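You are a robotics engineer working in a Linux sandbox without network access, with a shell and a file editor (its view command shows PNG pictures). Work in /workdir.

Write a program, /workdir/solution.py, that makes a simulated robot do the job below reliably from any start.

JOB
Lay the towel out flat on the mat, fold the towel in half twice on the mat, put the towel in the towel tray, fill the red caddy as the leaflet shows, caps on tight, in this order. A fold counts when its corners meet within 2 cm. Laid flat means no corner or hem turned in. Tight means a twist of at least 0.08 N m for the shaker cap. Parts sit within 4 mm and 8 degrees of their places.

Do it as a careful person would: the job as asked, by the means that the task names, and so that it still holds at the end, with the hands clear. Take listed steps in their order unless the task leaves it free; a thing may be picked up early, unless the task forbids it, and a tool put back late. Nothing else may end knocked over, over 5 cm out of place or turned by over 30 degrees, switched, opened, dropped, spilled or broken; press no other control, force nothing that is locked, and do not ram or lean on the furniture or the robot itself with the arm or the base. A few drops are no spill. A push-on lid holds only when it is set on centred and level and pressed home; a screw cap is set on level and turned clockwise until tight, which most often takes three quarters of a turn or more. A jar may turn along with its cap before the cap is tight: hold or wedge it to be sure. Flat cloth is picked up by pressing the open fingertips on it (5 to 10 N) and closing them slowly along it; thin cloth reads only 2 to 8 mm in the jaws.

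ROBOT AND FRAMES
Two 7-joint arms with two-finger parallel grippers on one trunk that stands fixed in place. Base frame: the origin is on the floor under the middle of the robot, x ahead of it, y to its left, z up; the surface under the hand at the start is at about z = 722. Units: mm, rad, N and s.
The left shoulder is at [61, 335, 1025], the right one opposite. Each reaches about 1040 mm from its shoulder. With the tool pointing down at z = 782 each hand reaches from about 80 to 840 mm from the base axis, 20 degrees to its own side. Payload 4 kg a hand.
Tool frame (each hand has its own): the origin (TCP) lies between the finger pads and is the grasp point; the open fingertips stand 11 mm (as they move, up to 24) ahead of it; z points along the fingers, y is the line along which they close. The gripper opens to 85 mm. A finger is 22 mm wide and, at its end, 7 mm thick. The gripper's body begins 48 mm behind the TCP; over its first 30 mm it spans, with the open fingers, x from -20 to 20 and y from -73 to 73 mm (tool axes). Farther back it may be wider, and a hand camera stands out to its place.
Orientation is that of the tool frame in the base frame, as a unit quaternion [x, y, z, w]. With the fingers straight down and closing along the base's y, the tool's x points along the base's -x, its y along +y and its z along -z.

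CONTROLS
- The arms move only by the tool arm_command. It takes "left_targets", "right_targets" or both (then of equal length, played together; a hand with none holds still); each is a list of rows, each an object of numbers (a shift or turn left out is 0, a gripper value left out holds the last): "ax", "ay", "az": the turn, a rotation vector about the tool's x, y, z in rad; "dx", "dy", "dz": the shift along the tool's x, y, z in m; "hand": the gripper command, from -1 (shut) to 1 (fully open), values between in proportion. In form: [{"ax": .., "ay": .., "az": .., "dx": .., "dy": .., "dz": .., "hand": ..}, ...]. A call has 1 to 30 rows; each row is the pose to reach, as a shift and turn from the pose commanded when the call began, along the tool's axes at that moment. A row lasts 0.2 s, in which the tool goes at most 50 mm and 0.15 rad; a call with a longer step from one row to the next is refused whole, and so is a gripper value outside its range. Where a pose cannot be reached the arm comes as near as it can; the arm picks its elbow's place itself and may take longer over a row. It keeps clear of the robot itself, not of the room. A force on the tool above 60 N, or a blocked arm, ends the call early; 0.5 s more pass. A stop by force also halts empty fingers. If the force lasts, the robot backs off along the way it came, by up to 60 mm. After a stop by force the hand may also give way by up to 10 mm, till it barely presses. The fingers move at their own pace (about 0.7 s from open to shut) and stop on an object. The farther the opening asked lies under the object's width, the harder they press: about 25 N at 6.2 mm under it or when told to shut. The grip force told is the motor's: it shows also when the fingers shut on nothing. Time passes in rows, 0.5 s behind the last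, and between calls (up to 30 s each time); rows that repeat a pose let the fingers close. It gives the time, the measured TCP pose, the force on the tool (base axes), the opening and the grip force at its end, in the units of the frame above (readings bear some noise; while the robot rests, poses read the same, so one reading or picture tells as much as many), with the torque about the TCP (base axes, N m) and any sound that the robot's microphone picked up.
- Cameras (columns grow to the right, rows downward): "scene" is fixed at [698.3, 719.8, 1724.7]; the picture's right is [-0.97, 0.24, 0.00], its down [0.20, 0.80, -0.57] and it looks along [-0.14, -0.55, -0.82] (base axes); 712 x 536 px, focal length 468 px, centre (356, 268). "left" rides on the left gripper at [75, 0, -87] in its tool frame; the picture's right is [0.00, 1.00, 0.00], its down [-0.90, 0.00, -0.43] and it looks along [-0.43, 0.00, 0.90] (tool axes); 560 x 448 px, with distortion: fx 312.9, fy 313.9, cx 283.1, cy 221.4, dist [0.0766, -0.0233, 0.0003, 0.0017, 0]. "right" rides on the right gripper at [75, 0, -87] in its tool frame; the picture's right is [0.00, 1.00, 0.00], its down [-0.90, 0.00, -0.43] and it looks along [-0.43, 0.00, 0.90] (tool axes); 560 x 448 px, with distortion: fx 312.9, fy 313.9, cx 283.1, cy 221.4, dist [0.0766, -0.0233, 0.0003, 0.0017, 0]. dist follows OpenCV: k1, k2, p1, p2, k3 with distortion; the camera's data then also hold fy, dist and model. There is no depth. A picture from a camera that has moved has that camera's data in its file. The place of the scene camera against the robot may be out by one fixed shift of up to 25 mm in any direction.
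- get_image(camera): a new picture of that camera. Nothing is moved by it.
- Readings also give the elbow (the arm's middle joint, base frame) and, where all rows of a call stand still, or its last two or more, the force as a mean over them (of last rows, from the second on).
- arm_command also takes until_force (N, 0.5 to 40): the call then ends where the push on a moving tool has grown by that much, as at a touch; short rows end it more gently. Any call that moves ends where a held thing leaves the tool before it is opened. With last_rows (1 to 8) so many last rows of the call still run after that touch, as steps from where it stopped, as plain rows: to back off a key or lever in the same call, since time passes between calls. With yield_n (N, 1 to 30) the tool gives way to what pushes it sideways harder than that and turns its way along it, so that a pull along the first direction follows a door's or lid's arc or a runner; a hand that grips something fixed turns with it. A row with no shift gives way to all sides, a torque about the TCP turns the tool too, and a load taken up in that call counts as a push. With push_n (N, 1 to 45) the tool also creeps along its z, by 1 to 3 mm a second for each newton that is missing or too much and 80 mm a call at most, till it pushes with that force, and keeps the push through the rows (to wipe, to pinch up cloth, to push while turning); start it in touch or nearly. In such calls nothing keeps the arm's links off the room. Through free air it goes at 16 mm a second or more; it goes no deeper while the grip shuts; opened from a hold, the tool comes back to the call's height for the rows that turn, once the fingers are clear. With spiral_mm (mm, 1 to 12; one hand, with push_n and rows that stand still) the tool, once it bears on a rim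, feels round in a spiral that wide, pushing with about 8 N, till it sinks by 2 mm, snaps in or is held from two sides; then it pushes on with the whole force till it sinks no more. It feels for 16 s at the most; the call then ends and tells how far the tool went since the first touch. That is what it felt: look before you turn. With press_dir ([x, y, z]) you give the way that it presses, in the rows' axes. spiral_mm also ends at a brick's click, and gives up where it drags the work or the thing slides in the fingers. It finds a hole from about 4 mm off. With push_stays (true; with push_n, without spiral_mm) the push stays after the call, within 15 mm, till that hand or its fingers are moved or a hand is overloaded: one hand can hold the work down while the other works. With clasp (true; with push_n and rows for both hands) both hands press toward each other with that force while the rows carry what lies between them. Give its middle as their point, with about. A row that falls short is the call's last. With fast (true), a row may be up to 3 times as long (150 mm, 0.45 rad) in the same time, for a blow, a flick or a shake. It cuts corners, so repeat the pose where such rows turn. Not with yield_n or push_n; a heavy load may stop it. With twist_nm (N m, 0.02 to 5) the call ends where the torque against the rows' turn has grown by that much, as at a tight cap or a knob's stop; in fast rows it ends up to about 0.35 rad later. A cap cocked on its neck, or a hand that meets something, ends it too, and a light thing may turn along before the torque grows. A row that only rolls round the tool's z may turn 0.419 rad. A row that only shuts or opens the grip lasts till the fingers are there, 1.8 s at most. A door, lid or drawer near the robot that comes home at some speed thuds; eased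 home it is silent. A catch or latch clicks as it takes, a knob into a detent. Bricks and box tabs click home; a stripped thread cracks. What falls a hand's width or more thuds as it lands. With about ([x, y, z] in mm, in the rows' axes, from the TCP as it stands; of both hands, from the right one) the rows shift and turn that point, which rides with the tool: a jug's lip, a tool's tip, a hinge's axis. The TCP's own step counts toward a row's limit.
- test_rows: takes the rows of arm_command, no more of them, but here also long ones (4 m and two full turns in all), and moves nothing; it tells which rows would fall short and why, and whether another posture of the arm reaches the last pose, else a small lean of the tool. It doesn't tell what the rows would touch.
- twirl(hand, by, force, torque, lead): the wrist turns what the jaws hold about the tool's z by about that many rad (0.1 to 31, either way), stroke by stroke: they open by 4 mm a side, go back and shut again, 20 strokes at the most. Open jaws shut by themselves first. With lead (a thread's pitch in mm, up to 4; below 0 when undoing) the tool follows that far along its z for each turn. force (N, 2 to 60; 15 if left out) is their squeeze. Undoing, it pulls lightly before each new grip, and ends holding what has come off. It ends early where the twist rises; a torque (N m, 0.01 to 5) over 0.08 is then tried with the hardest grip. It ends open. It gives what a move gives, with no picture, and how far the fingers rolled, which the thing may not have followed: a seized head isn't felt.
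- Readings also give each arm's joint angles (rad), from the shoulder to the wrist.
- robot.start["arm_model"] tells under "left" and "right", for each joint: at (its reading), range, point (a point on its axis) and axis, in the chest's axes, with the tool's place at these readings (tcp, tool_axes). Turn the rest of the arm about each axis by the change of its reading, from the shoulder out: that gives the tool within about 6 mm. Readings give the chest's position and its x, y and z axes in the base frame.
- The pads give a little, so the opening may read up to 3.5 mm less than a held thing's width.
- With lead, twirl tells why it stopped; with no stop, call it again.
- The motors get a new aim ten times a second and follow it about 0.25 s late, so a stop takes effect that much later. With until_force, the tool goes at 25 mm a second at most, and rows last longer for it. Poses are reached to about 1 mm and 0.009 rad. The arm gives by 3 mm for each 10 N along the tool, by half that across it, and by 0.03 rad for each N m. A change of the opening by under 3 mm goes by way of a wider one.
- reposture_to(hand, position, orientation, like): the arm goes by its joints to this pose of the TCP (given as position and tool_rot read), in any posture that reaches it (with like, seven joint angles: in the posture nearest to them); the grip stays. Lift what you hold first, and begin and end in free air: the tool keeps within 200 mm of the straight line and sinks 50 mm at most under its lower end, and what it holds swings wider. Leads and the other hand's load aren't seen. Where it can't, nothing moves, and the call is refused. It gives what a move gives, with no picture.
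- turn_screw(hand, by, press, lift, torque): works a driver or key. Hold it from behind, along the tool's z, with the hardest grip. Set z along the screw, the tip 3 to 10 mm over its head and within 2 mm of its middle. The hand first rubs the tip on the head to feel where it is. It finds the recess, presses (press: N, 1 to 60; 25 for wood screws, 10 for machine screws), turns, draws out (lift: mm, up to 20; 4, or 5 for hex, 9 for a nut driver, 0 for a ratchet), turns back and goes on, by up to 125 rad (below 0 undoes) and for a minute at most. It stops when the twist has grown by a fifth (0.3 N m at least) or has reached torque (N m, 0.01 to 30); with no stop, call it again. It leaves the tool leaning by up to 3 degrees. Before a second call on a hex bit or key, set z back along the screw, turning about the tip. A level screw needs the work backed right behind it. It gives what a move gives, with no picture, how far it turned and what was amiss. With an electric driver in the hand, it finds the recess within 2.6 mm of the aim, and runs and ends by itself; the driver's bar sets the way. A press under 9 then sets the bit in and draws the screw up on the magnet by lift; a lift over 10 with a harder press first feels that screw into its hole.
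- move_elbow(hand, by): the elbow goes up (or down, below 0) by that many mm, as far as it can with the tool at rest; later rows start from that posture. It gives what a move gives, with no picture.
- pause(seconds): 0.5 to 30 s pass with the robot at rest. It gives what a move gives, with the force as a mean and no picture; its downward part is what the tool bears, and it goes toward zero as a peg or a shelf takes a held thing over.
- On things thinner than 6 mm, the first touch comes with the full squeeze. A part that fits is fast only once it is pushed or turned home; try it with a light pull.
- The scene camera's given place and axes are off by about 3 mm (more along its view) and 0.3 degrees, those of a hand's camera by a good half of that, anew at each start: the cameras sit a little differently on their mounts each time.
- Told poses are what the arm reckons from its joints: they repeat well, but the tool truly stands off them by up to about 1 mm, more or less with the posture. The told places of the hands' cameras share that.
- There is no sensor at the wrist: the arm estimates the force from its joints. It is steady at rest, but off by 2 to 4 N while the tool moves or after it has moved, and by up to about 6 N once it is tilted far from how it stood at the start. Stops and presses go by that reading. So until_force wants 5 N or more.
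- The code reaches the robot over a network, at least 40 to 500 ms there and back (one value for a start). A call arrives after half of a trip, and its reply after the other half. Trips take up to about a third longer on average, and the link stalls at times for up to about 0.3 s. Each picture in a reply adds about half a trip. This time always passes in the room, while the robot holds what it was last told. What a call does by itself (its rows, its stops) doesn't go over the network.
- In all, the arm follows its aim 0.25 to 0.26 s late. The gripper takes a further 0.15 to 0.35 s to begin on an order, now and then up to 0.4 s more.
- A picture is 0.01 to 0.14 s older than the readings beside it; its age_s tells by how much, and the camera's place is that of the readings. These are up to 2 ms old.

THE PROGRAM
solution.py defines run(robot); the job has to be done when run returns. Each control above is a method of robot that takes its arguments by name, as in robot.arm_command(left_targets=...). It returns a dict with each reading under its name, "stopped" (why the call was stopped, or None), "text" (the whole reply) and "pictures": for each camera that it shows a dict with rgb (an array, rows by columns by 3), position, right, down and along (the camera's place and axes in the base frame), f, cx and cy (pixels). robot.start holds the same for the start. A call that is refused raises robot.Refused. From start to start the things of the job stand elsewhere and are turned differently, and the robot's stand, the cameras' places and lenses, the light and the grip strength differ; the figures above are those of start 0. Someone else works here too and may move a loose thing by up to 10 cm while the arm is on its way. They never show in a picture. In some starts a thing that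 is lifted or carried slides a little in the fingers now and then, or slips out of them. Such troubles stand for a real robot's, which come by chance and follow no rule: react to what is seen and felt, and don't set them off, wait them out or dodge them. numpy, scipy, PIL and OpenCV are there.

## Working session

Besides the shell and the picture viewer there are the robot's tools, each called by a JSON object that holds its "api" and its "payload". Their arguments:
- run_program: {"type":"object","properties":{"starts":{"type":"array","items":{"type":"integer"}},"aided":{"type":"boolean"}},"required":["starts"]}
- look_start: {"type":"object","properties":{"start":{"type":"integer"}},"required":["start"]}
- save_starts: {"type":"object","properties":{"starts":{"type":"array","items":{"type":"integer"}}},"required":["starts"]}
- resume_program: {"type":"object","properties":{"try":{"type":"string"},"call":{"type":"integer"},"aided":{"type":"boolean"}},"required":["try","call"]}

Start 0 reads:
time: 0.0
left_position: [536.3, 406.5, 970.2]
left_tool_rot: [0.0, 1.0, 0.0, 0.0]
left_contact_force: [0.0, 0.0, 0.0]
left_torque: [0.0, 0.0, 0.0]
left_grip_width: 85.1
left_grip_force: 0.1
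left_joint angles: [0.248, 0.52, 0.649, 1.506, -0.325, 1.225, -2.693]
left_elbow: [267.1, 284.0, 1388.0]
right_position: [372.4, -50.4, 1068.5]
right_tool_rot: [0.0, 1.0, -0.001, 0.0]
right_contact_force: [0.0, 0.0, 0.0]
right_torque: [0.0, 0.0, 0.0]
right_grip_width: 85.1
right_grip_force: 0.2
right_joint angles: [0.599, 0.272, -0.175, 1.471, 0.047, 1.405, 2.368]
right_elbow: [156.0, -270.8, 1429.8]
chest position: [-0.1, 0.0, 1024.9]
chest axes: [[1.0, 0.0, 0.0], [0.0, 1.0, 0.0], [0.0, 0.0, 1.0]]
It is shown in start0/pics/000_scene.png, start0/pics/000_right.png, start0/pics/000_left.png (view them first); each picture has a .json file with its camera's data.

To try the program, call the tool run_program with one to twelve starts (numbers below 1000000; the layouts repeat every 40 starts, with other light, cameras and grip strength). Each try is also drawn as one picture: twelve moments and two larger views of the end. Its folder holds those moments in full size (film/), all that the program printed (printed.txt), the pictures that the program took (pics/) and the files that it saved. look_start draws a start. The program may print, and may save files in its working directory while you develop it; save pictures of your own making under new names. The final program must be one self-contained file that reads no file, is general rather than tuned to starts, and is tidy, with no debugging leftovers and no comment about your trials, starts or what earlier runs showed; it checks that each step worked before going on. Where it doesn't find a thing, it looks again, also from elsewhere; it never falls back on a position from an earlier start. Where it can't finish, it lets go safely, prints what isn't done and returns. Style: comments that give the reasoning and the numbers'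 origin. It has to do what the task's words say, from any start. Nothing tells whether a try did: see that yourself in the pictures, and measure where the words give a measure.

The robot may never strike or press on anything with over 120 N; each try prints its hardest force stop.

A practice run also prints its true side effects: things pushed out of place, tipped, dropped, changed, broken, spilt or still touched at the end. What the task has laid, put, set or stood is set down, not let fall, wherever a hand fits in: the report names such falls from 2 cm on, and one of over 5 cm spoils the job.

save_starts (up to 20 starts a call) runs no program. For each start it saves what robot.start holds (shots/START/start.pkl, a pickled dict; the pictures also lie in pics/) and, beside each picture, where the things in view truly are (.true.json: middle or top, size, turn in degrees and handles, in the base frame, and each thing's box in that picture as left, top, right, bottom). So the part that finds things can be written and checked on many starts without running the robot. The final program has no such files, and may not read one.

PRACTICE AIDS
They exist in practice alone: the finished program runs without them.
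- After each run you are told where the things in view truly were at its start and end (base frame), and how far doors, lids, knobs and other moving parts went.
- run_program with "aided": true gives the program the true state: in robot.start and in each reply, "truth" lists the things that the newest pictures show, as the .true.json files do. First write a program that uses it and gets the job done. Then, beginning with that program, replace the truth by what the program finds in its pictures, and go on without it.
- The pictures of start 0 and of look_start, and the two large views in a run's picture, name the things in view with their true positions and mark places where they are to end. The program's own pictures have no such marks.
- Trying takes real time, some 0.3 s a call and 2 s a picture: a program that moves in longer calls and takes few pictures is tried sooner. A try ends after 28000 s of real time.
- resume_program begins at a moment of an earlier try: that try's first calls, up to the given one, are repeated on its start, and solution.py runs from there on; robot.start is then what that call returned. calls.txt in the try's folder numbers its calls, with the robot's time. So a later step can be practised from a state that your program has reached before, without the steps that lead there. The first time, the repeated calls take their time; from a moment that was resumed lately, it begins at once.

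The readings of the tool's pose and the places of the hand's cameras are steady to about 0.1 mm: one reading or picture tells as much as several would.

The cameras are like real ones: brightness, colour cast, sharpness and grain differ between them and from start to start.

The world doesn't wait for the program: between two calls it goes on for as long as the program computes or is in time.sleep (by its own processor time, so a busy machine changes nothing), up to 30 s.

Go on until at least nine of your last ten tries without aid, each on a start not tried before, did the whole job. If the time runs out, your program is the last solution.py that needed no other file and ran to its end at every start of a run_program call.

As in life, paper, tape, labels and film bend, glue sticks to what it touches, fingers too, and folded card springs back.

```bash
cd /workdir; ls -laR . | head -60; cat start0/pics/*.json; nproc; free -g; python3 -c "import sys,cv2,numpy,scipy;print(sys.version,cv2.__version__,numpy.__version__,scipy.__version__)"
```

```text
.:
total 16
drwxr-xr-x  4 agent agent 4096 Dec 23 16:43 .
drwxr-xr-x 22 root  root  4096 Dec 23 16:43 ..
drwxr-xr-x  2 agent agent 4096 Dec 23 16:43 pics
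drwxr-xr-x  3 agent agent 4096 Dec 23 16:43 start0

./pics:
total 8
drwxr-xr-x 2 agent agent 4096 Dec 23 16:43 .
drwxr-xr-x 4 agent agent 4096 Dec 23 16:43 ..

./start0:
total 12
drwxr-xr-x 3 agent agent 4096 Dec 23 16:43 .
drwxr-xr-x 4 agent agent 4096 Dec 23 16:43 ..
drwxr-xr-x 2 agent agent 4096 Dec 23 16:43 pics

./start0/pics:
total 1288
drwxr-xr-x 2 agent agent   4096 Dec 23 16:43 .
drwxr-xr-x 3 agent agent   4096 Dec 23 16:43 ..
-rw-r--r-- 1 agent agent    272 Jan  1  1970 000_left.json
-rw-r--r-- 1 agent agent 336842 Jan  1  1970 000_left.png
-rw-r--r-- 1 agent agent    272 Jan  1  1970 000_right.json
-rw-r--r-- 1 agent agent 351038 Jan  1  1970 000_right.png
-rw-r--r-- 1 agent agent    192 Jan  1  1970 000_scene.json
-rw-r--r-- 1 agent agent 604298 Jan  1  1970 000_scene.png
{"position": [460.5, 407.5, 1057.4], "right": [0.0013, 1.0, 0.0001], "down": [0.9021, -0.0013, 0.4315], "along": [0.4315, -0.0005, -0.9021], "f": 312.9, "cx": 283.1, "cy": 221.4, "fy": 313.9, "dist": [0.0766, -0.0233, 0.0003, 0.0017, 0], "model": "radial", "age_s": 0.032}{"position": [296.3, -49.7, 1157.1], "right": [0.0001, 1.0, -0.0016], "down": [0.9024, 0.0007, 0.4309], "along": [0.4309, -0.0015, -0.9024], "f": 312.9, "cx": 283.1, "cy": 221.4, "fy": 313.9, "dist": [0.0766, -0.0233, 0.0003, 0.0017, 0], "model": "radial", "age_s": 0.045}{"position": [698.3, 719.8, 1724.7], "right": [-0.97, 0.2432, 0.0], "down": [0.2001, 0.7979, -0.5686], "along": [-0.1383, -0.5515, -0.8226], "f": 467.9, "cx": 356.0, "cy": 268.0, "age_s": 0.1}2
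               total        used        free      shared  buff/cache   available
Mem:               3           0           3           0           0           3
Swap:              0           0           0
3.13.15 (main, Aug  5 2026, 12:25:43) [GCC 15.3.0] 4.12.0 2.3.5 1.16.1
```

View /workdir/start0/pics/000_scene.png

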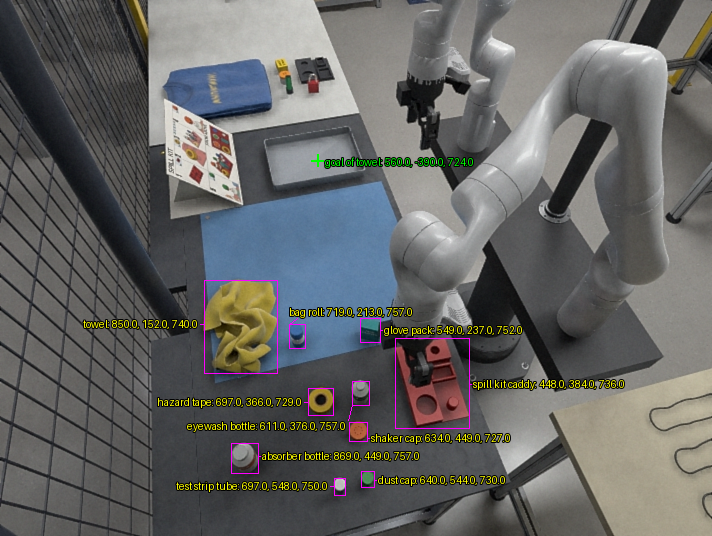

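View /workdir/start0/pics/000_right.png

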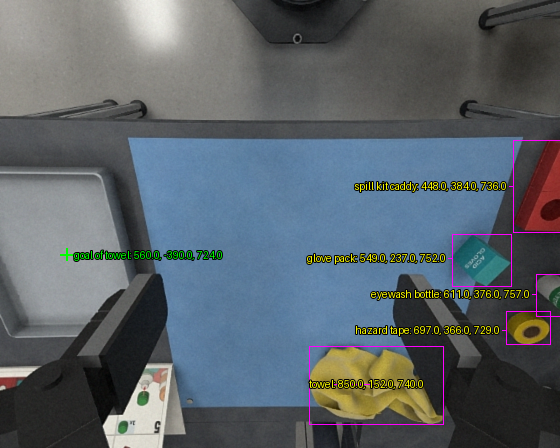

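View /workdir/start0/pics/000_left.png

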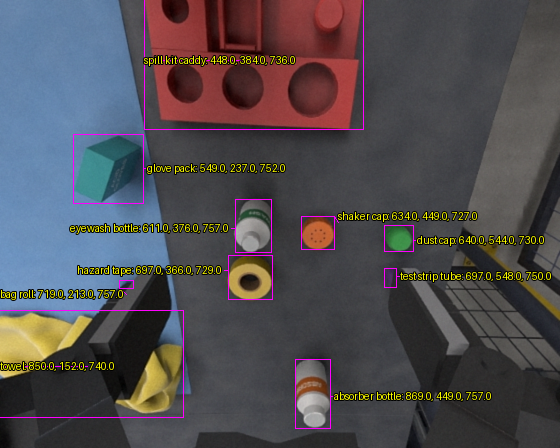

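{"api": "save_starts", "payload": {"starts": [0,1,2,3,4,5,6,7,8,9,10,11,12,13,14,15,16,17,18,19]}}

```text
shots/0: start.pkl, pics/000_scene.true.json, pics/000_right.true.json, pics/000_left.true.json
shots/1: start.pkl, pics/000_scene.true.json, pics/000_right.true.json, pics/000_left.true.json
shots/2: start.pkl, pics/000_scene.true.json, pics/000_right.true.json, pics/000_left.true.json
shots/3: start.pkl, pics/000_scene.true.json, pics/000_right.true.json, pics/000_left.true.json
shots/4: start.pkl, pics/000_scene.true.json, pics/000_right.true.json, pics/000_left.true.json
shots/5: start.pkl, pics/000_scene.true.json, pics/000_right.true.json, pics/000_left.true.json
shots/6: start.pkl, pics/000_scene.true.json, pics/000_right.true.json, pics/000_left.true.json
shots/7: start.pkl, pics/000_scene.true.json, pics/000_right.true.json, pics/000_left.true.json
shots/8: start.pkl, pics/000_scene.true.json, pics/000_right.true.json, pics/000_left.true.json
shots/9: start.pkl, pics/000_scene.true.json, pics/000_right.true.json, pics/000_left.true.json
shots/10: start.pkl, pics/000_scene.true.json, pics/000_right.true.json, pics/000_left.true.json
shots/11: start.pkl, pics/000_scene.true.json, pics/000_right.true.json, pics/000_left.true.json
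shots/12: start.pkl, pics/000_scene.true.json, pics/000_right.true.json, pics/000_left.true.json
shots/13: start.pkl, pics/000_scene.true.json, pics/000_right.true.json, pics/000_left.true.json
shots/14: start.pkl, pics/000_scene.true.json, pics/000_right.true.json, pics/000_left.true.json
shots/15: start.pkl, pics/000_scene.true.json, pics/000_right.true.json, pics/000_left.true.json
shots/16: start.pkl, pics/000_scene.true.json, pics/000_right.true.json, pics/000_left.true.json
shots/17: start.pkl, pics/000_scene.true.json, pics/000_right.true.json, pics/000_left.true.json
shots/18: start.pkl, pics/000_scene.true.json, pics/000_right.true.json, pics/000_left.true.json
shots/19: start.pkl, pics/000_scene.true.json, pics/000_right.true.json, pics/000_left.true.json
```

{"api": "look_start", "payload": {"start": 1}}

```text
time: 0.0
left_position: [577.4, 386.6, 978.8]
left_tool_rot: [-0.002, 1.0, 0.0, 0.0]
left_contact_force: [0.0, 0.0, 0.0]
left_torque: [0.0, 0.0, 0.0]
left_grip_width: 85.1
left_grip_force: 0.2
left_joint angles: [0.309, 0.623, 0.75, 1.344, -0.421, 1.335, -2.7]
left_elbow: [300.1, 261.0, 1363.9]
right_position: [527.0, -134.2, 1025.0]
right_tool_rot: [0.0, 1.0, -0.001, 0.0]
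right_contact_force: [0.0, 0.0, 0.0]
right_torque: [0.0, 0.0, 0.0]
right_grip_width: 85.1
right_grip_force: 0.0
right_joint angles: [0.068, 0.557, -0.585, 1.262, 0.302, 1.407, 2.513]
right_elbow: [278.9, -322.0, 1384.0]
chest position: [0.0, 0.0, 1024.7]
chest axes: [[1.0, -0.0002, 0.0], [0.0002, 1.0, 0.0], [0.0, 0.0, 1.0]]
pictures: runs/002_start1/pics/000_scene.png, runs/002_start1/pics/000_right.png, runs/002_start1/pics/000_left.png
```

{"api": "save_starts", "payload": {"starts": [20,21,22,23,24,25,26,27,28,29,30,31,32,33,34,35,36,37,38,39]}}

```text
shots/20: start.pkl, pics/000_scene.true.json, pics/000_right.true.json, pics/000_left.true.json
shots/21: start.pkl, pics/000_scene.true.json, pics/000_right.true.json, pics/000_left.true.json
shots/22: start.pkl, pics/000_scene.true.json, pics/000_right.true.json, pics/000_left.true.json
shots/23: start.pkl, pics/000_scene.true.json, pics/000_right.true.json, pics/000_left.true.json
shots/24: start.pkl, pics/000_scene.true.json, pics/000_right.true.json, pics/000_left.true.json
shots/25: start.pkl, pics/000_scene.true.json, pics/000_right.true.json, pics/000_left.true.json
shots/26: start.pkl, pics/000_scene.true.json, pics/000_right.true.json, pics/000_left.true.json
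shots/27: start.pkl, pics/000_scene.true.json, pics/000_right.true.json, pics/000_left.true.json
shots/28: start.pkl, pics/000_scene.true.json, pics/000_right.true.json, pics/000_left.true.json
shots/29: start.pkl, pics/000_scene.true.json, pics/000_right.true.json, pics/000_left.true.json
shots/30: start.pkl, pics/000_scene.true.json, pics/000_right.true.json, pics/000_left.true.json
shots/31: start.pkl, pics/000_scene.true.json, pics/000_right.true.json, pics/000_left.true.json
shots/32: start.pkl, pics/000_scene.true.json, pics/000_right.true.json, pics/000_left.true.json
shots/33: start.pkl, pics/000_scene.true.json, pics/000_right.true.json, pics/000_left.true.json
shots/34: start.pkl, pics/000_scene.true.json, pics/000_right.true.json, pics/000_left.true.json
shots/35: start.pkl, pics/000_scene.true.json, pics/000_right.true.json, pics/000_left.true.json
shots/36: start.pkl, pics/000_scene.true.json, pics/000_right.true.json, pics/000_left.true.json
shots/37: start.pkl, pics/000_scene.true.json, pics/000_right.true.json, pics/000_left.true.json
shots/38: start.pkl, pics/000_scene.true.json, pics/000_right.true.json, pics/000_left.true.json
shots/39: start.pkl, pics/000_scene.true.json, pics/000_right.true.json, pics/000_left.true.json
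```

```bash
cd /workdir; ls -R shots/0; cat shots/0/pics/*.true.json; python3 -c "
import pickle
s=pickle.load(open('shots/0/start.pkl','rb'))
for k,v in s.items():
    if k=='pictures':
        for c,p in v.items(): print(c,{a:(b if a!='rgb' else b.shape) for a,b in p.items()})
    else: print(k,repr(v))
"
```

```text
shots/0:
pics
start.pkl

shots/0/pics:
000_left.json
000_left.png
000_left.true.json
000_right.json
000_right.png
000_right.true.json
000_scene.json
000_scene.png
000_scene.true.json
{"time_s": 0.0, "things": [{"name": "towel", "centre": [850.0, 152.0, 740.0], "corners": [[914.0, 237.0, 735.0], [821.0, 263.0, 723.0], [760.0, 34.0, 733.0], [880.0, 15.0, 735.0]], "top_z": 782.0, "own_corners": [[795.0, 213.0, 723.0], [898.0, 227.0, 723.0], [889.0, 139.0, 754.0], [771.0, 48.0, 723.0]], "lies_open": 0.3, "box": [-9, 310, 183, 417]}, {"name": "mat", "top": [650.0, 5.0, 722.0], "size": [520.0, 540.0], "yaw": -90.0}, {"name": "tray", "top": [560.0, -390.0, 724.0], "size": [204.0, 274.0], "yaw": -90.0}, {"name": "spill kit caddy", "centre": [448.0, 384.0, 736.0], "size": [180.0, 120.0, 32.0], "yaw": -92.0, "tilt": 0, "foot_top_z": [720.0, 752.0], "box": [144, -9, 363, 129]}, {"name": "absorber bottle", "centre": [869.0, 449.0, 757.0], "size": [44.0, 44.0, 75.0], "yaw": 42.0, "tilt": 0, "foot_top_z": [720.0, 795.0], "box": [295, 359, 330, 428]}, {"name": "eyewash bottle", "centre": [611.0, 376.0, 757.0], "size": [36.0, 36.0, 75.0], "yaw": 120.0, "tilt": 0, "foot_top_z": [720.0, 795.0], "box": [235, 199, 271, 252]}, {"name": "bag roll", "centre": [719.0, 213.0, 757.0], "size": [30.0, 30.0, 70.0], "yaw": 67.0, "tilt": 0, "foot_top_z": [722.0, 792.0], "box": [119, 280, 133, 288]}, {"name": "test strip tube", "centre": [697.0, 548.0, 750.0], "size": [22.0, 22.0, 60.0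], "yaw": -3.0, "tilt": 0, "foot_top_z": [720.0, 780.0], "box": [384, 268, 396, 287]}, {"name": "hazard tape", "centre": [697.0, 366.0, 729.0], "size": [54.0, 51.0, 19.0], "yaw": 6.0, "tilt": 0, "foot_top_z": [720.0, 739.0], "box": [228, 255, 272, 299]}, {"name": "glove pack", "centre": [549.0, 237.0, 752.0], "size": [25.0, 45.0, 60.0], "yaw": -119.0, "tilt": 0, "foot_top_z": [722.0, 782.0], "box": [73, 134, 143, 203]}, {"name": "shaker cap", "centre": [634.0, 449.0, 727.0], "size": [37.0, 37.0, 15.0], "yaw": -110.0, "tilt": 0, "foot_top_z": [720.0, 735.0], "box": [301, 216, 334, 249]}, {"name": "dust cap", "centre": [640.0, 544.0, 730.0], "size": [27.0, 27.0, 20.0], "yaw": 150.0, "tilt": 0, "foot_top_z": [720.0, 740.0], "box": [384, 225, 413, 251]}]}{"time_s": 0.0, "things": [{"name": "towel", "centre": [850.0, 152.0, 740.0], "corners": [[914.0, 237.0, 735.0], [821.0, 263.0, 723.0], [760.0, 34.0, 733.0], [880.0, 15.0, 735.0]], "top_z": 782.0, "own_corners": [[795.0, 213.0, 723.0], [898.0, 227.0, 723.0], [889.0, 139.0, 754.0], [771.0, 48.0, 723.0]], "lies_open": 0.3, "box": [309, 346, 443, 424]}, {"name": "mat", "top": [650.0, 5.0, 722.0], "size": [520.0, 540.0], "yaw": -90.0}, {"name": "tray", "top": [560.0, -390.0, 724.0], "size": [204.0, 274.0], "yaw": -90.0}, {"name": "spill kit caddy", "centre": [448.0, 384.0, 736.0], "size": [180.0, 120.0, 32.0], "yaw": -92.0, "tilt": 0, "foot_top_z": [720.0, 752.0], "box": [513, 140, 575, 232]}, {"name": "absorber bottle", "centre": [869.0, 449.0, 757.0], "size": [44.0, 44.0, 75.0], "yaw": 42.0, "tilt": 0, "foot_top_z": [720.0, 795.0]}, {"name": "eyewash bottle", "centre": [611.0, 376.0, 757.0], "size": [36.0, 36.0, 75.0], "yaw": 120.0, "tilt": 0, "foot_top_z": [720.0, 795.0], "box": [536, 274, 576, 316]}, {"name": "bag roll", "centre":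 [719.0, 213.0, 757.0], "size": [30.0, 30.0, 70.0], "yaw": 67.0, "tilt": 0, "foot_top_z": [722.0, 792.0]}, {"name": "test strip tube", "centre": [697.0, 548.0, 750.0], "size": [22.0, 22.0, 60.0], "yaw": -3.0, "tilt": 0, "foot_top_z": [720.0, 780.0]}, {"name": "hazard tape", "centre": [697.0, 366.0, 729.0], "size": [54.0, 51.0, 19.0], "yaw": 6.0, "tilt": 0, "foot_top_z": [720.0, 739.0], "box": [506, 311, 550, 344]}, {"name": "glove pack", "centre": [549.0, 237.0, 752.0], "size": [25.0, 45.0, 60.0], "yaw": -119.0, "tilt": 0, "foot_top_z": [722.0, 782.0], "box": [452, 234, 511, 286]}, {"name": "shaker cap", "centre": [634.0, 449.0, 727.0], "size": [37.0, 37.0, 15.0], "yaw": -110.0, "tilt": 0, "foot_top_z": [720.0, 735.0]}, {"name": "dust cap", "centre": [640.0, 544.0, 730.0], "size": [27.0, 27.0, 20.0], "yaw": 150.0, "tilt": 0, "foot_top_z": [720.0, 740.0]}]}{"time_s": 0.0, "things": [{"name": "towel", "centre": [850.0, 152.0, 740.0], "corners": [[914.0, 237.0, 735.0], [821.0, 263.0, 723.0], [760.0, 34.0, 733.0], [880.0, 15.0, 735.0]], "top_z": 782.0, "own_corners": [[795.0, 213.0, 723.0], [898.0, 227.0, 723.0], [889.0, 139.0, 754.0], [771.0, 48.0, 723.0]], "lies_open": 0.3, "box": [204, 280, 277, 373]}, {"name": "mat", "top": [650.0, 5.0, 722.0], "size": [520.0, 540.0], "yaw": -90.0}, {"name": "tray", "top": [560.0, -390.0, 724.0], "size": [204.0, 274.0], "yaw": -90.0}, {"name": "spill kit caddy", "centre": [448.0, 384.0, 736.0], "size": [180.0, 120.0, 32.0], "yaw": -92.0, "tilt": 0, "foot_top_z": [720.0, 752.0], "box": [395, 338, 469, 428]}, {"name": "absorber bottle", "centre": [869.0, 449.0, 757.0], "size": [44.0, 44.0, 75.0], "yaw": 42.0, "tilt": 0, "foot_top_z": [720.0, 795.0], "box": [231, 443, 258, 473]}, {"name": "eyewash bottle", "centre": [611.0, 376.0, 757.0], "size":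 [36.0, 36.0, 75.0], "yaw": 120.0, "tilt": 0, "foot_top_z": [720.0, 795.0], "box": [352, 381, 369, 405]}, {"name": "bag roll", "centre": [719.0, 213.0, 757.0], "size": [30.0, 30.0, 70.0], "yaw": 67.0, "tilt": 0, "foot_top_z": [722.0, 792.0], "box": [289, 324, 305, 348]}, {"name": "test strip tube", "centre": [697.0, 548.0, 750.0], "size": [22.0, 22.0, 60.0], "yaw": -3.0, "tilt": 0, "foot_top_z": [720.0, 780.0], "box": [334, 478, 345, 495]}, {"name": "hazard tape", "centre": [697.0, 366.0, 729.0], "size": [54.0, 51.0, 19.0], "yaw": 6.0, "tilt": 0, "foot_top_z": [720.0, 739.0], "box": [308, 388, 333, 415]}, {"name": "glove pack", "centre": [549.0, 237.0, 752.0], "size": [25.0, 45.0, 60.0], "yaw": -119.0, "tilt": 0, "foot_top_z": [722.0, 782.0], "box": [360, 318, 380, 342]}, {"name": "shaker cap", "centre": [634.0, 449.0, 727.0], "size": [37.0, 37.0, 15.0], "yaw": -110.0, "tilt": 0, "foot_top_z": [720.0, 735.0], "box": [349, 422, 367, 441]}, {"name": "dust cap", "centre": [640.0, 544.0, 730.0], "size": [27.0, 27.0, 20.0], "yaw": 150.0, "tilt": 0, "foot_top_z": [720.0, 740.0], "box": [361, 471, 374, 487]}]}stopped None
text 'time: 0.0\nleft_position: [536.3, 406.5, 970.2]\nleft_tool_rot: [0.0, 1.0, 0.0, 0.0]\nleft_contact_force: [0.0, 0.0, 0.0]\nleft_torque: [0.0, 0.0, 0.0]\nleft_grip_width: 85.1\nleft_grip_force: 0.1\nleft_joint angles: [0.248, 0.52, 0.649, 1.506, -0.325, 1.225, -2.693]\nleft_elbow: [267.1, 284.0, 1388.0]\nright_position: [372.4, -50.4, 1068.5]\nright_tool_rot: [0.0, 1.0, -0.001, 0.0]\nright_contact_force: [0.0, 0.0, 0.0]\nright_torque: [0.0, 0.0, 0.0]\nright_grip_width: 85.1\nright_grip_force: 0.2\nright_joint angles: [0.599, 0.272, -0.175, 1.471, 0.047, 1.405, 2.368]\nright_elbow: [156.0, -270.8, 1429.8]\nchest position: [-0.1, 0.0, 1024.9]\nchest axes: [[1.0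, 0.0, 0.0], [0.0, 1.0, 0.0], [0.0, 0.0, 1.0]]'
time 0.0
left_position [536.3, 406.5, 970.2]
left_tool_rot [0.0, 1.0, 0.0, 0.0]
left_contact_force [0.0, 0.0, 0.0]
left_torque [0.0, 0.0, 0.0]
left_grip_width 85.1
left_grip_force 0.1
left_joint angles [0.248, 0.52, 0.649, 1.506, -0.325, 1.225, -2.693]
left_elbow [267.1, 284.0, 1388.0]
right_position [372.4, -50.4, 1068.5]
right_tool_rot [0.0, 1.0, -0.001, 0.0]
right_contact_force [0.0, 0.0, 0.0]
right_torque [0.0, 0.0, 0.0]
right_grip_width 85.1
right_grip_force 0.2
right_joint angles [0.599, 0.272, -0.175, 1.471, 0.047, 1.405, 2.368]
right_elbow [156.0, -270.8, 1429.8]
chest position [-0.1, 0.0, 1024.9]
chest axes [[1.0, 0.0, 0.0], [0.0, 1.0, 0.0], [0.0, 0.0, 1.0]]
scene {'position': array([ 698.3,  719.8, 1724.7]), 'right': array([-0.97  ,  0.2432,  0.    ]), 'down': array([ 0.2001,  0.7979, -0.5686]), 'along': array([-0.1383, -0.5515, -0.8226]), 'f': 467.9, 'cx': 356.0, 'cy': 268.0, 'age_s': 0.1, 'rgb': (536, 712, 3)}
right {'position': array([ 296.3,  -49.7, 1157.1]), 'right': array([ 1.0e-04,  1.0e+00, -1.6e-03]), 'down': array([9.024e-01, 7.000e-04, 4.309e-01]), 'along': array([ 0.4309, -0.0015, -0.9024]), 'f': 312.9, 'cx': 283.1, 'cy': 221.4, 'fy': 313.9, 'dist': array([ 0.0766, -0.0233,  0.0003,  0.0017,  0.    ]), 'model': 'radial', 'age_s': 0.045, 'rgb': (448, 560, 3)}
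left {'position': array([ 460.5,  407.5, 1057.4]), 'right': array([1.3e-03, 1.0e+00, 1.0e-04]), 'down': array([ 0.9021, -0.0013,  0.4315]), 'along': array([ 4.315e-01, -5.000e-04, -9.021e-01]), 'f': 312.9, 'cx': 283.1, 'cy': 221.4, 'fy': 313.9, 'dist': array([ 0.0766, -0.0233,  0.0003,  0.0017,  0.    ]), 'model': 'radial', 'age_s': 0.032, 'rgb': (448, 560, 3)}
arm_model {'left': {'at': [0.24801, 0.51941, 0.64874, 1.50604, -0.32411, 1.22522, -2.69374], 'range': [[-3.05433, 3.05433], [-2.19911, 2.19911], [-3.05433, 3.05433], [0.03491, 2.53073], [-3.05433, 3.05433], [-2.04204, 2.04204], [-3.05433, 3.05433]], 'point': [[60.0, 330.0, -128.4], [61.3, 335.2, 0.0], [164.1, 315.7, 182.6], [267.4, 284.4, 363.3], [446.2, 363.5, 290.8], [536.1, 406.4, 255.0], [536.2, 406.3, 87.5]], 'axis': [[0.0, 0.0, -1.0], [0.2456, 0.9694, 0.0], [0.4812, -0.1219, 0.8681], [-0.3127, 0.9012, 0.2999], [0.8483, 0.4071, -0.3386], [-0.4325, 0.9016, 0.0003], [-0.0001, 0.0003, -1.0]], 'slides': [False, False, False, False, False, False, False], 'tcp': [536.2, 406.4, -54.5], 'tool_axes': [[-1.0, 0.0006, 0.0001], [0.0006, 1.0, 0.0003], [-0.0001, 0.0003, -1.0]]}, 'right': {'at': [0.59812, 0.27192, -0.17418, 1.47114, 0.04765, 1.40412, 2.36824], 'range': [[-3.05433, 3.05433], [-2.19911, 2.19911], [-3.05433, 3.05433], [0.03491, 2.53073], [-3.05433, 3.05433], [-2.04204, 2.04204], [-3.05433, 3.05433]], 'point': [[60.0, -330.0, -128.4], [63.0, -334.4, 0.0], [113.3, -307.9, 202.6], [155.6, -271.5, 405.6], [298.1, -123.3, 371.0], [372.7, -50.1, 353.3], [372.4, -50.2, 185.8]], 'axis': [[0.0, 0.0, 1.0], [-0.5631, 0.8264, 0.0], [-0.222, -0.1512, -0.9633], [-0.6926, 0.7198, 0.0466], [-0.705, -0.6892, 0.1673], [-0.6991, 0.7151, -0.0004], [0.0008, 0.0013, 1.0]], 'slides': [False, False, False, False, False, False, False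], 'tcp': [372.3, -50.4, 43.8], 'tool_axes': [[-1.0, -0.0006, 0.0008], [-0.0006, 1.0, -0.0013], [-0.0008, -0.0013, -1.0]]}}
```

View /workdir/runs/002_start1/pics/000_scene.png

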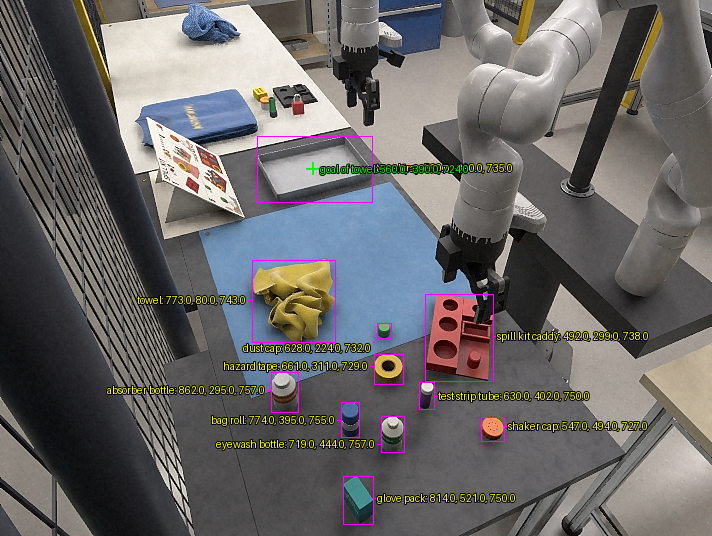

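```bash
cd /workdir; mkdir -p dev; cat > dev/mont.py <<'E'
import cv2,numpy as np,sys
def mont(ims,cols,out,scale=1.0,labels=None):
    ims=[cv2.resize(i,None,fx=scale,fy=scale,interpolation=cv2.INTER_AREA if scale<1 else cv2.INTER_CUBIC) if scale!=1 else i.copy() for i in ims]
    h=max(i.shape[0] for i in ims);w=max(i.shape[1] for i in ims)
    rows=(len(ims)+cols-1)//cols
    M=np.zeros((rows*h,cols*w,3),np.uint8)
    for k,i in enumerate(ims):
        if i.ndim==2: i=cv2.cvtColor(i,cv2.COLOR_GRAY2BGR)
        if labels is not None: cv2.putText(i,str(labels[k]),(3,14),0,0.5,(0,255,255),1)
        M[k//cols*h:k//cols*h+i.shape[0],k%cols*w:k%cols*w+i.shape[1]]=i
    cv2.imwrite(out,M)
E
python3 -c "
import sys;sys.path.insert(0,'dev')
from mont import *
for b in range(2):
  r=range(b*20,b*20+20)
  mont([cv2.imread(f'shots/{s}/pics/000_scene.png') for s in r],5,f'dev/m{b}.png',0.55,list(r))
import json,pickle
for s in range(40):
  T={}
  for c in ['scene','left','right']:
    for t in json.load(open(f'shots/{s}/pics/000_{c}.true.json'))['things']: T[t['name']]=t
  st=pickle.load(open(f'shots/{s}/start.pkl','rb'))
  print(s,' | '.join(f\"{n[:5]} {[int(v) for v in (t.get('centre') or t.get('top'))]}\"+(f\" {int(t['yaw'])}\" if n in('mat','tray','spill kit caddy') else '') for n,t in T.items() if n in ('towel','mat','tray','spill kit caddy','towel tray')), st['pictures']['scene']['position'], st['pictures']['scene']['f'],st['pictures']['left']['f'], [n for n in T if n not in ('towel','mat','tray','spill kit caddy','absorber bottle','eyewash bottle','bag roll','test strip tube','hazard tape','glove pack','shaker cap','dust cap')])
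"
```

```text
0 towel [850, 152, 740] | mat [650, 5, 722] -90 | tray [560, -390, 724] -90 | spill [448, 384, 736] -92 [ 698.3  719.8 1724.7] 467.9 312.9 []
1 towel [773, 80, 743] | mat [650, 5, 722] -90 | tray [560, -390, 724] -90 | spill [492, 299, 738] -126 | towel [560, -390, 735] [ 934.8  809.3 1536.4] 503.9 312.9 ['towel tray']
2 towel [736, 114, 740] | mat [600, 5, 722] -90 | tray [510, -390, 724] -90 | spill [432, 390, 736] -83 | towel [510, -390, 735] [  850.1 -1119.7  1710.3] 705.5 312.9 ['towel tray']
3 towel [789, 144, 744] | mat [600, 55, 722] -90 | tray [510, -340, 724] -90 | spill [420, 406, 736] -90 [ 896.  -679.4 2077. ] 574.4 312.9 []
4 towel [743, 161, 739] | mat [550, 55, 722] -90 | tray [460, -340, 724] -90 | spill [356, 461, 736] -101 [  808.4 -1017.8  1785.6] 655.1 312.9 []
5 towel [595, 114, 741] | mat [500, 5, 722] -90 | tray [410, -390, 724] -90 | spill [386, 458, 736] -82 | towel [410, -390, 735] [-109.6 1018.1 2281.9] 736.3 312.9 ['towel tray']
6 towel [781, 174, 738] | mat [600, 5, 722] -90 | tray [510, -390, 724] -90 | spill [418, 268, 738] 81 [ 797.4  711.3 1683.8] 511.1 312.9 []
7 towel [827, 97, 737] | mat [600, 5, 722] -90 | tray [510, -390, 724] -90 | spill [425, 488, 736] 70 | towel [510, -390, 735] [ 872.9 -881.2 1413.6] 497.9 312.9 ['towel tray']
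8 towel [707, 120, 743] | mat [600, 5, 722] -90 | tray [510, -390, 724] -90 | spill [493, 280, 738] 107 | towel [510, -390, 735] [ 824.2  809.7 1553.5] 473.4 312.9 ['towel tray']
9 towel [795, 88, 738] | mat [600, 5, 722] -90 | tray [510, -390, 724] -90 | spill [429, 288, 738] 70 [ 867.7 -636.4 1711.4] 416.0 312.9 []
10 towel [685, 140, 743] | mat [600, 5, 722] -90 | tray [510, -390, 724] -90 | spill [430, 446, 736] -89 | towel [510, -390, 735] [ 829.6  719.4 1683.4] 494.7 312.9 ['towel tray']
11 towel [863, 188, 739] | mat [650, 5, 722] -90 | tray [560, -390, 724] -90 | spill [519, 466, 736] 103 [ 572.1 -907.8 1982.3] 663.4 312.9 []
12 towel [789, 171, 741] | mat [650, 5, 722] -90 | tray [560, -390, 724] -90 | spill [457, 374, 736] -100 | towel [560, -390, 735] [ 869.3  919.5 1497.9] 512.6 312.9 ['towel tray']
13 towel [655, 200, 741] | mat [500, 5, 722] -90 | tray [410, -390, 724] -90 | spill [309, 363, 736] -87 [ 124.1  808.2 1576.2] 574.8 312.9 []
14 towel [747, 207, 740] | mat [600, 105, 722] -90 | tray [510, -290, 724] -90 | spill [508, 307, 738] -141 [ 830.8  948.5 1444.8] 534.9 312.9 []
15 towel [757, 184, 739] | mat [550, 5, 722] -90 | tray [460, -390, 724] -90 | spill [391, 263, 738] -118 [ 696.6 -895.  1443.2] 541.7 312.9 []
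16 towel [786, 178, 742] | mat [600, 5, 722] -90 | tray [510, -390, 724] -90 | spill [412, 425, 736] 86 [ 889.4  618.7 1747.6] 454.5 312.9 []
17 towel [766, 77, 739] | mat [550, 5, 722] -90 | tray [460, -390, 724] -90 | spill [353, 397, 736] -87 [ 842.4 -513.6 1787. ] 405.3 312.9 []
18 towel [742, 134, 739] | mat [600, 5, 722] -90 | tray [510, -390, 724] -90 | spill [395, 357, 736] -91 | towel [510, -390, 735] [ 779.5 -653.  1725.6] 397.8 312.9 ['towel tray']
19 towel [748, 194, 741] | mat [600, 5, 722] -90 | tray [510, -390, 724] -90 | spill [390, 429, 736] -78 | towel [510, -390, 735] [  533.2 -1205.9  1657. ] 736.3 312.9 ['towel tray']
20 towel [740, 95, 741] | mat [600, 5, 722] -90 | tray [510, -390, 724] -90 | spill [417, 263, 738] -85 | towel [510, -390, 735] [  612.5 -1561.6  1828.9] 736.3 312.9 ['towel tray']
21 towel [816, 201, 738] | mat [600, 5, 722] -90 | tray [510, -390, 724] -90 | spill [419, 356, 737] -96 [ 701.6 -636.2 1753. ] 419.4 312.9 []
22 towel [749, 107, 741] | mat [600, 5, 722] -90 | tray [510, -390, 724] -90 | spill [474, 373, 736] 88 | towel [510, -390, 735] [ 804.5  748.8 1660.2] 503.3 312.9 ['towel tray']
23 towel [789, 156, 739] | mat [600, 5, 722] -90 | tray [510, -390, 724] -90 | spill [399, 285, 738] 92 | towel [510, -390, 735] [ 908.3  816.8 1489.9] 542.5 312.9 ['towel tray']
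24 towel [758, 115, 739] | mat [600, 5, 722] -90 | tray [510, -390, 724] -90 | spill [414, 347, 737] 106 | towel [510, -390, 735] [ 674.5  769.8 1618.3] 453.8 312.9 ['towel tray']
25 towel [661, 81, 741] | mat [500, 5, 722] -90 | tray [410, -390, 724] -90 | spill [383, 272, 738] 107 [  371.5 -1151.5  1698. ] 736.3 312.9 []
26 towel [662, 156, 741] | mat [550, 55, 722] -90 | tray [460, -340, 724] -90 | spill [381, 357, 737] -93 | towel [460, -340, 735] [ 594.7 -990.9 1851.4] 671.0 312.9 ['towel tray']
27 towel [759, 213, 743] | mat [600, 55, 722] -90 | tray [510, -340, 724] -90 | spill [387, 336, 738] 90 | towel [510, -340, 735] [ 678.8 -865.  1452.9] 568.9 312.9 ['towel tray']
28 towel [770, 186, 741] | mat [600, 5, 722] -90 | tray [510, -390, 724] -90 | spill [449, 493, 736] 83 | towel [510, -390, 735] [ 866.9  745.1 1674.5] 451.2 312.9 ['towel tray']
29 towel [768, 160, 740] | mat [600, 5, 722] -90 | tray [510, -390, 724] -90 | spill [414, 403, 736] -90 | towel [510, -390, 735] [  423.1 -1200.5  1661.8] 736.3 312.9 ['towel tray']
30 towel [751, 167, 741] | mat [600, 55, 722] -90 | tray [510, -340, 724] -90 | spill [428, 457, 736] -102 | towel [510, -340, 735] [ 722.  -637.7 1702.3] 415.6 312.9 ['towel tray']
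31 towel [798, 166, 738] | mat [650, 55, 722] -90 | tray [560, -340, 724] -90 | spill [456, 463, 736] -88 [ 698.9 -815.4 2036. ] 592.6 312.9 []
32 towel [856, 262, 741] | mat [650, 105, 722] -90 | tray [560, -290, 724] -90 | spill [458, 593, 736] -79 [ 919.7  710.5 1775.4] 478.0 312.9 []
33 towel [726, 143, 741] | mat [600, 5, 722] -90 | tray [510, -390, 724] -90 | spill [407, 414, 736] -95 | towel [510, -390, 735] [  749.  -1131.7  1737.1] 697.3 312.9 ['towel tray']
34 towel [653, 160, 739] | mat [500, 5, 722] -90 | tray [410, -390, 724] -90 | spill [303, 378, 736] -94 [  740.  -1097.   1757.7] 682.5 312.9 []
35 towel [714, 218, 739] | mat [500, 55, 722] -90 | tray [410, -340, 724] -90 | spill [347, 424, 736] -84 | towel [410, -340, 735] [  767.2 -1139.5  1598.5] 736.3 312.9 ['towel tray']
36 towel [778, 141, 739] | mat [600, 5, 722] -90 | tray [510, -390, 724] -90 | spill [474, 345, 737] -100 [ 813.9 -820.5 1522.3] 465.7 312.9 []
37 towel [705, 156, 745] | mat [600, 5, 722] -90 | tray [510, -390, 724] -90 | spill [543, 226, 738] 86 | towel [510, -390, 735] [ 542.4 -904.9 1419.9] 559.9 312.9 ['towel tray']
38 towel [602, 159, 742] | mat [500, 55, 722] -90 | tray [410, -340, 724] -90 | spill [295, 437, 736] -94 | towel [410, -340, 735] [ 640.2 -871.5 1416.1] 614.5 312.9 ['towel tray']
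39 towel [766, 89, 743] | mat [600, 5, 722] -90 | tray [510, -390, 724] -90 | spill [391, 465, 736] -92 [ 435.4  837.1 2075.5] 625.2 312.9 []
```

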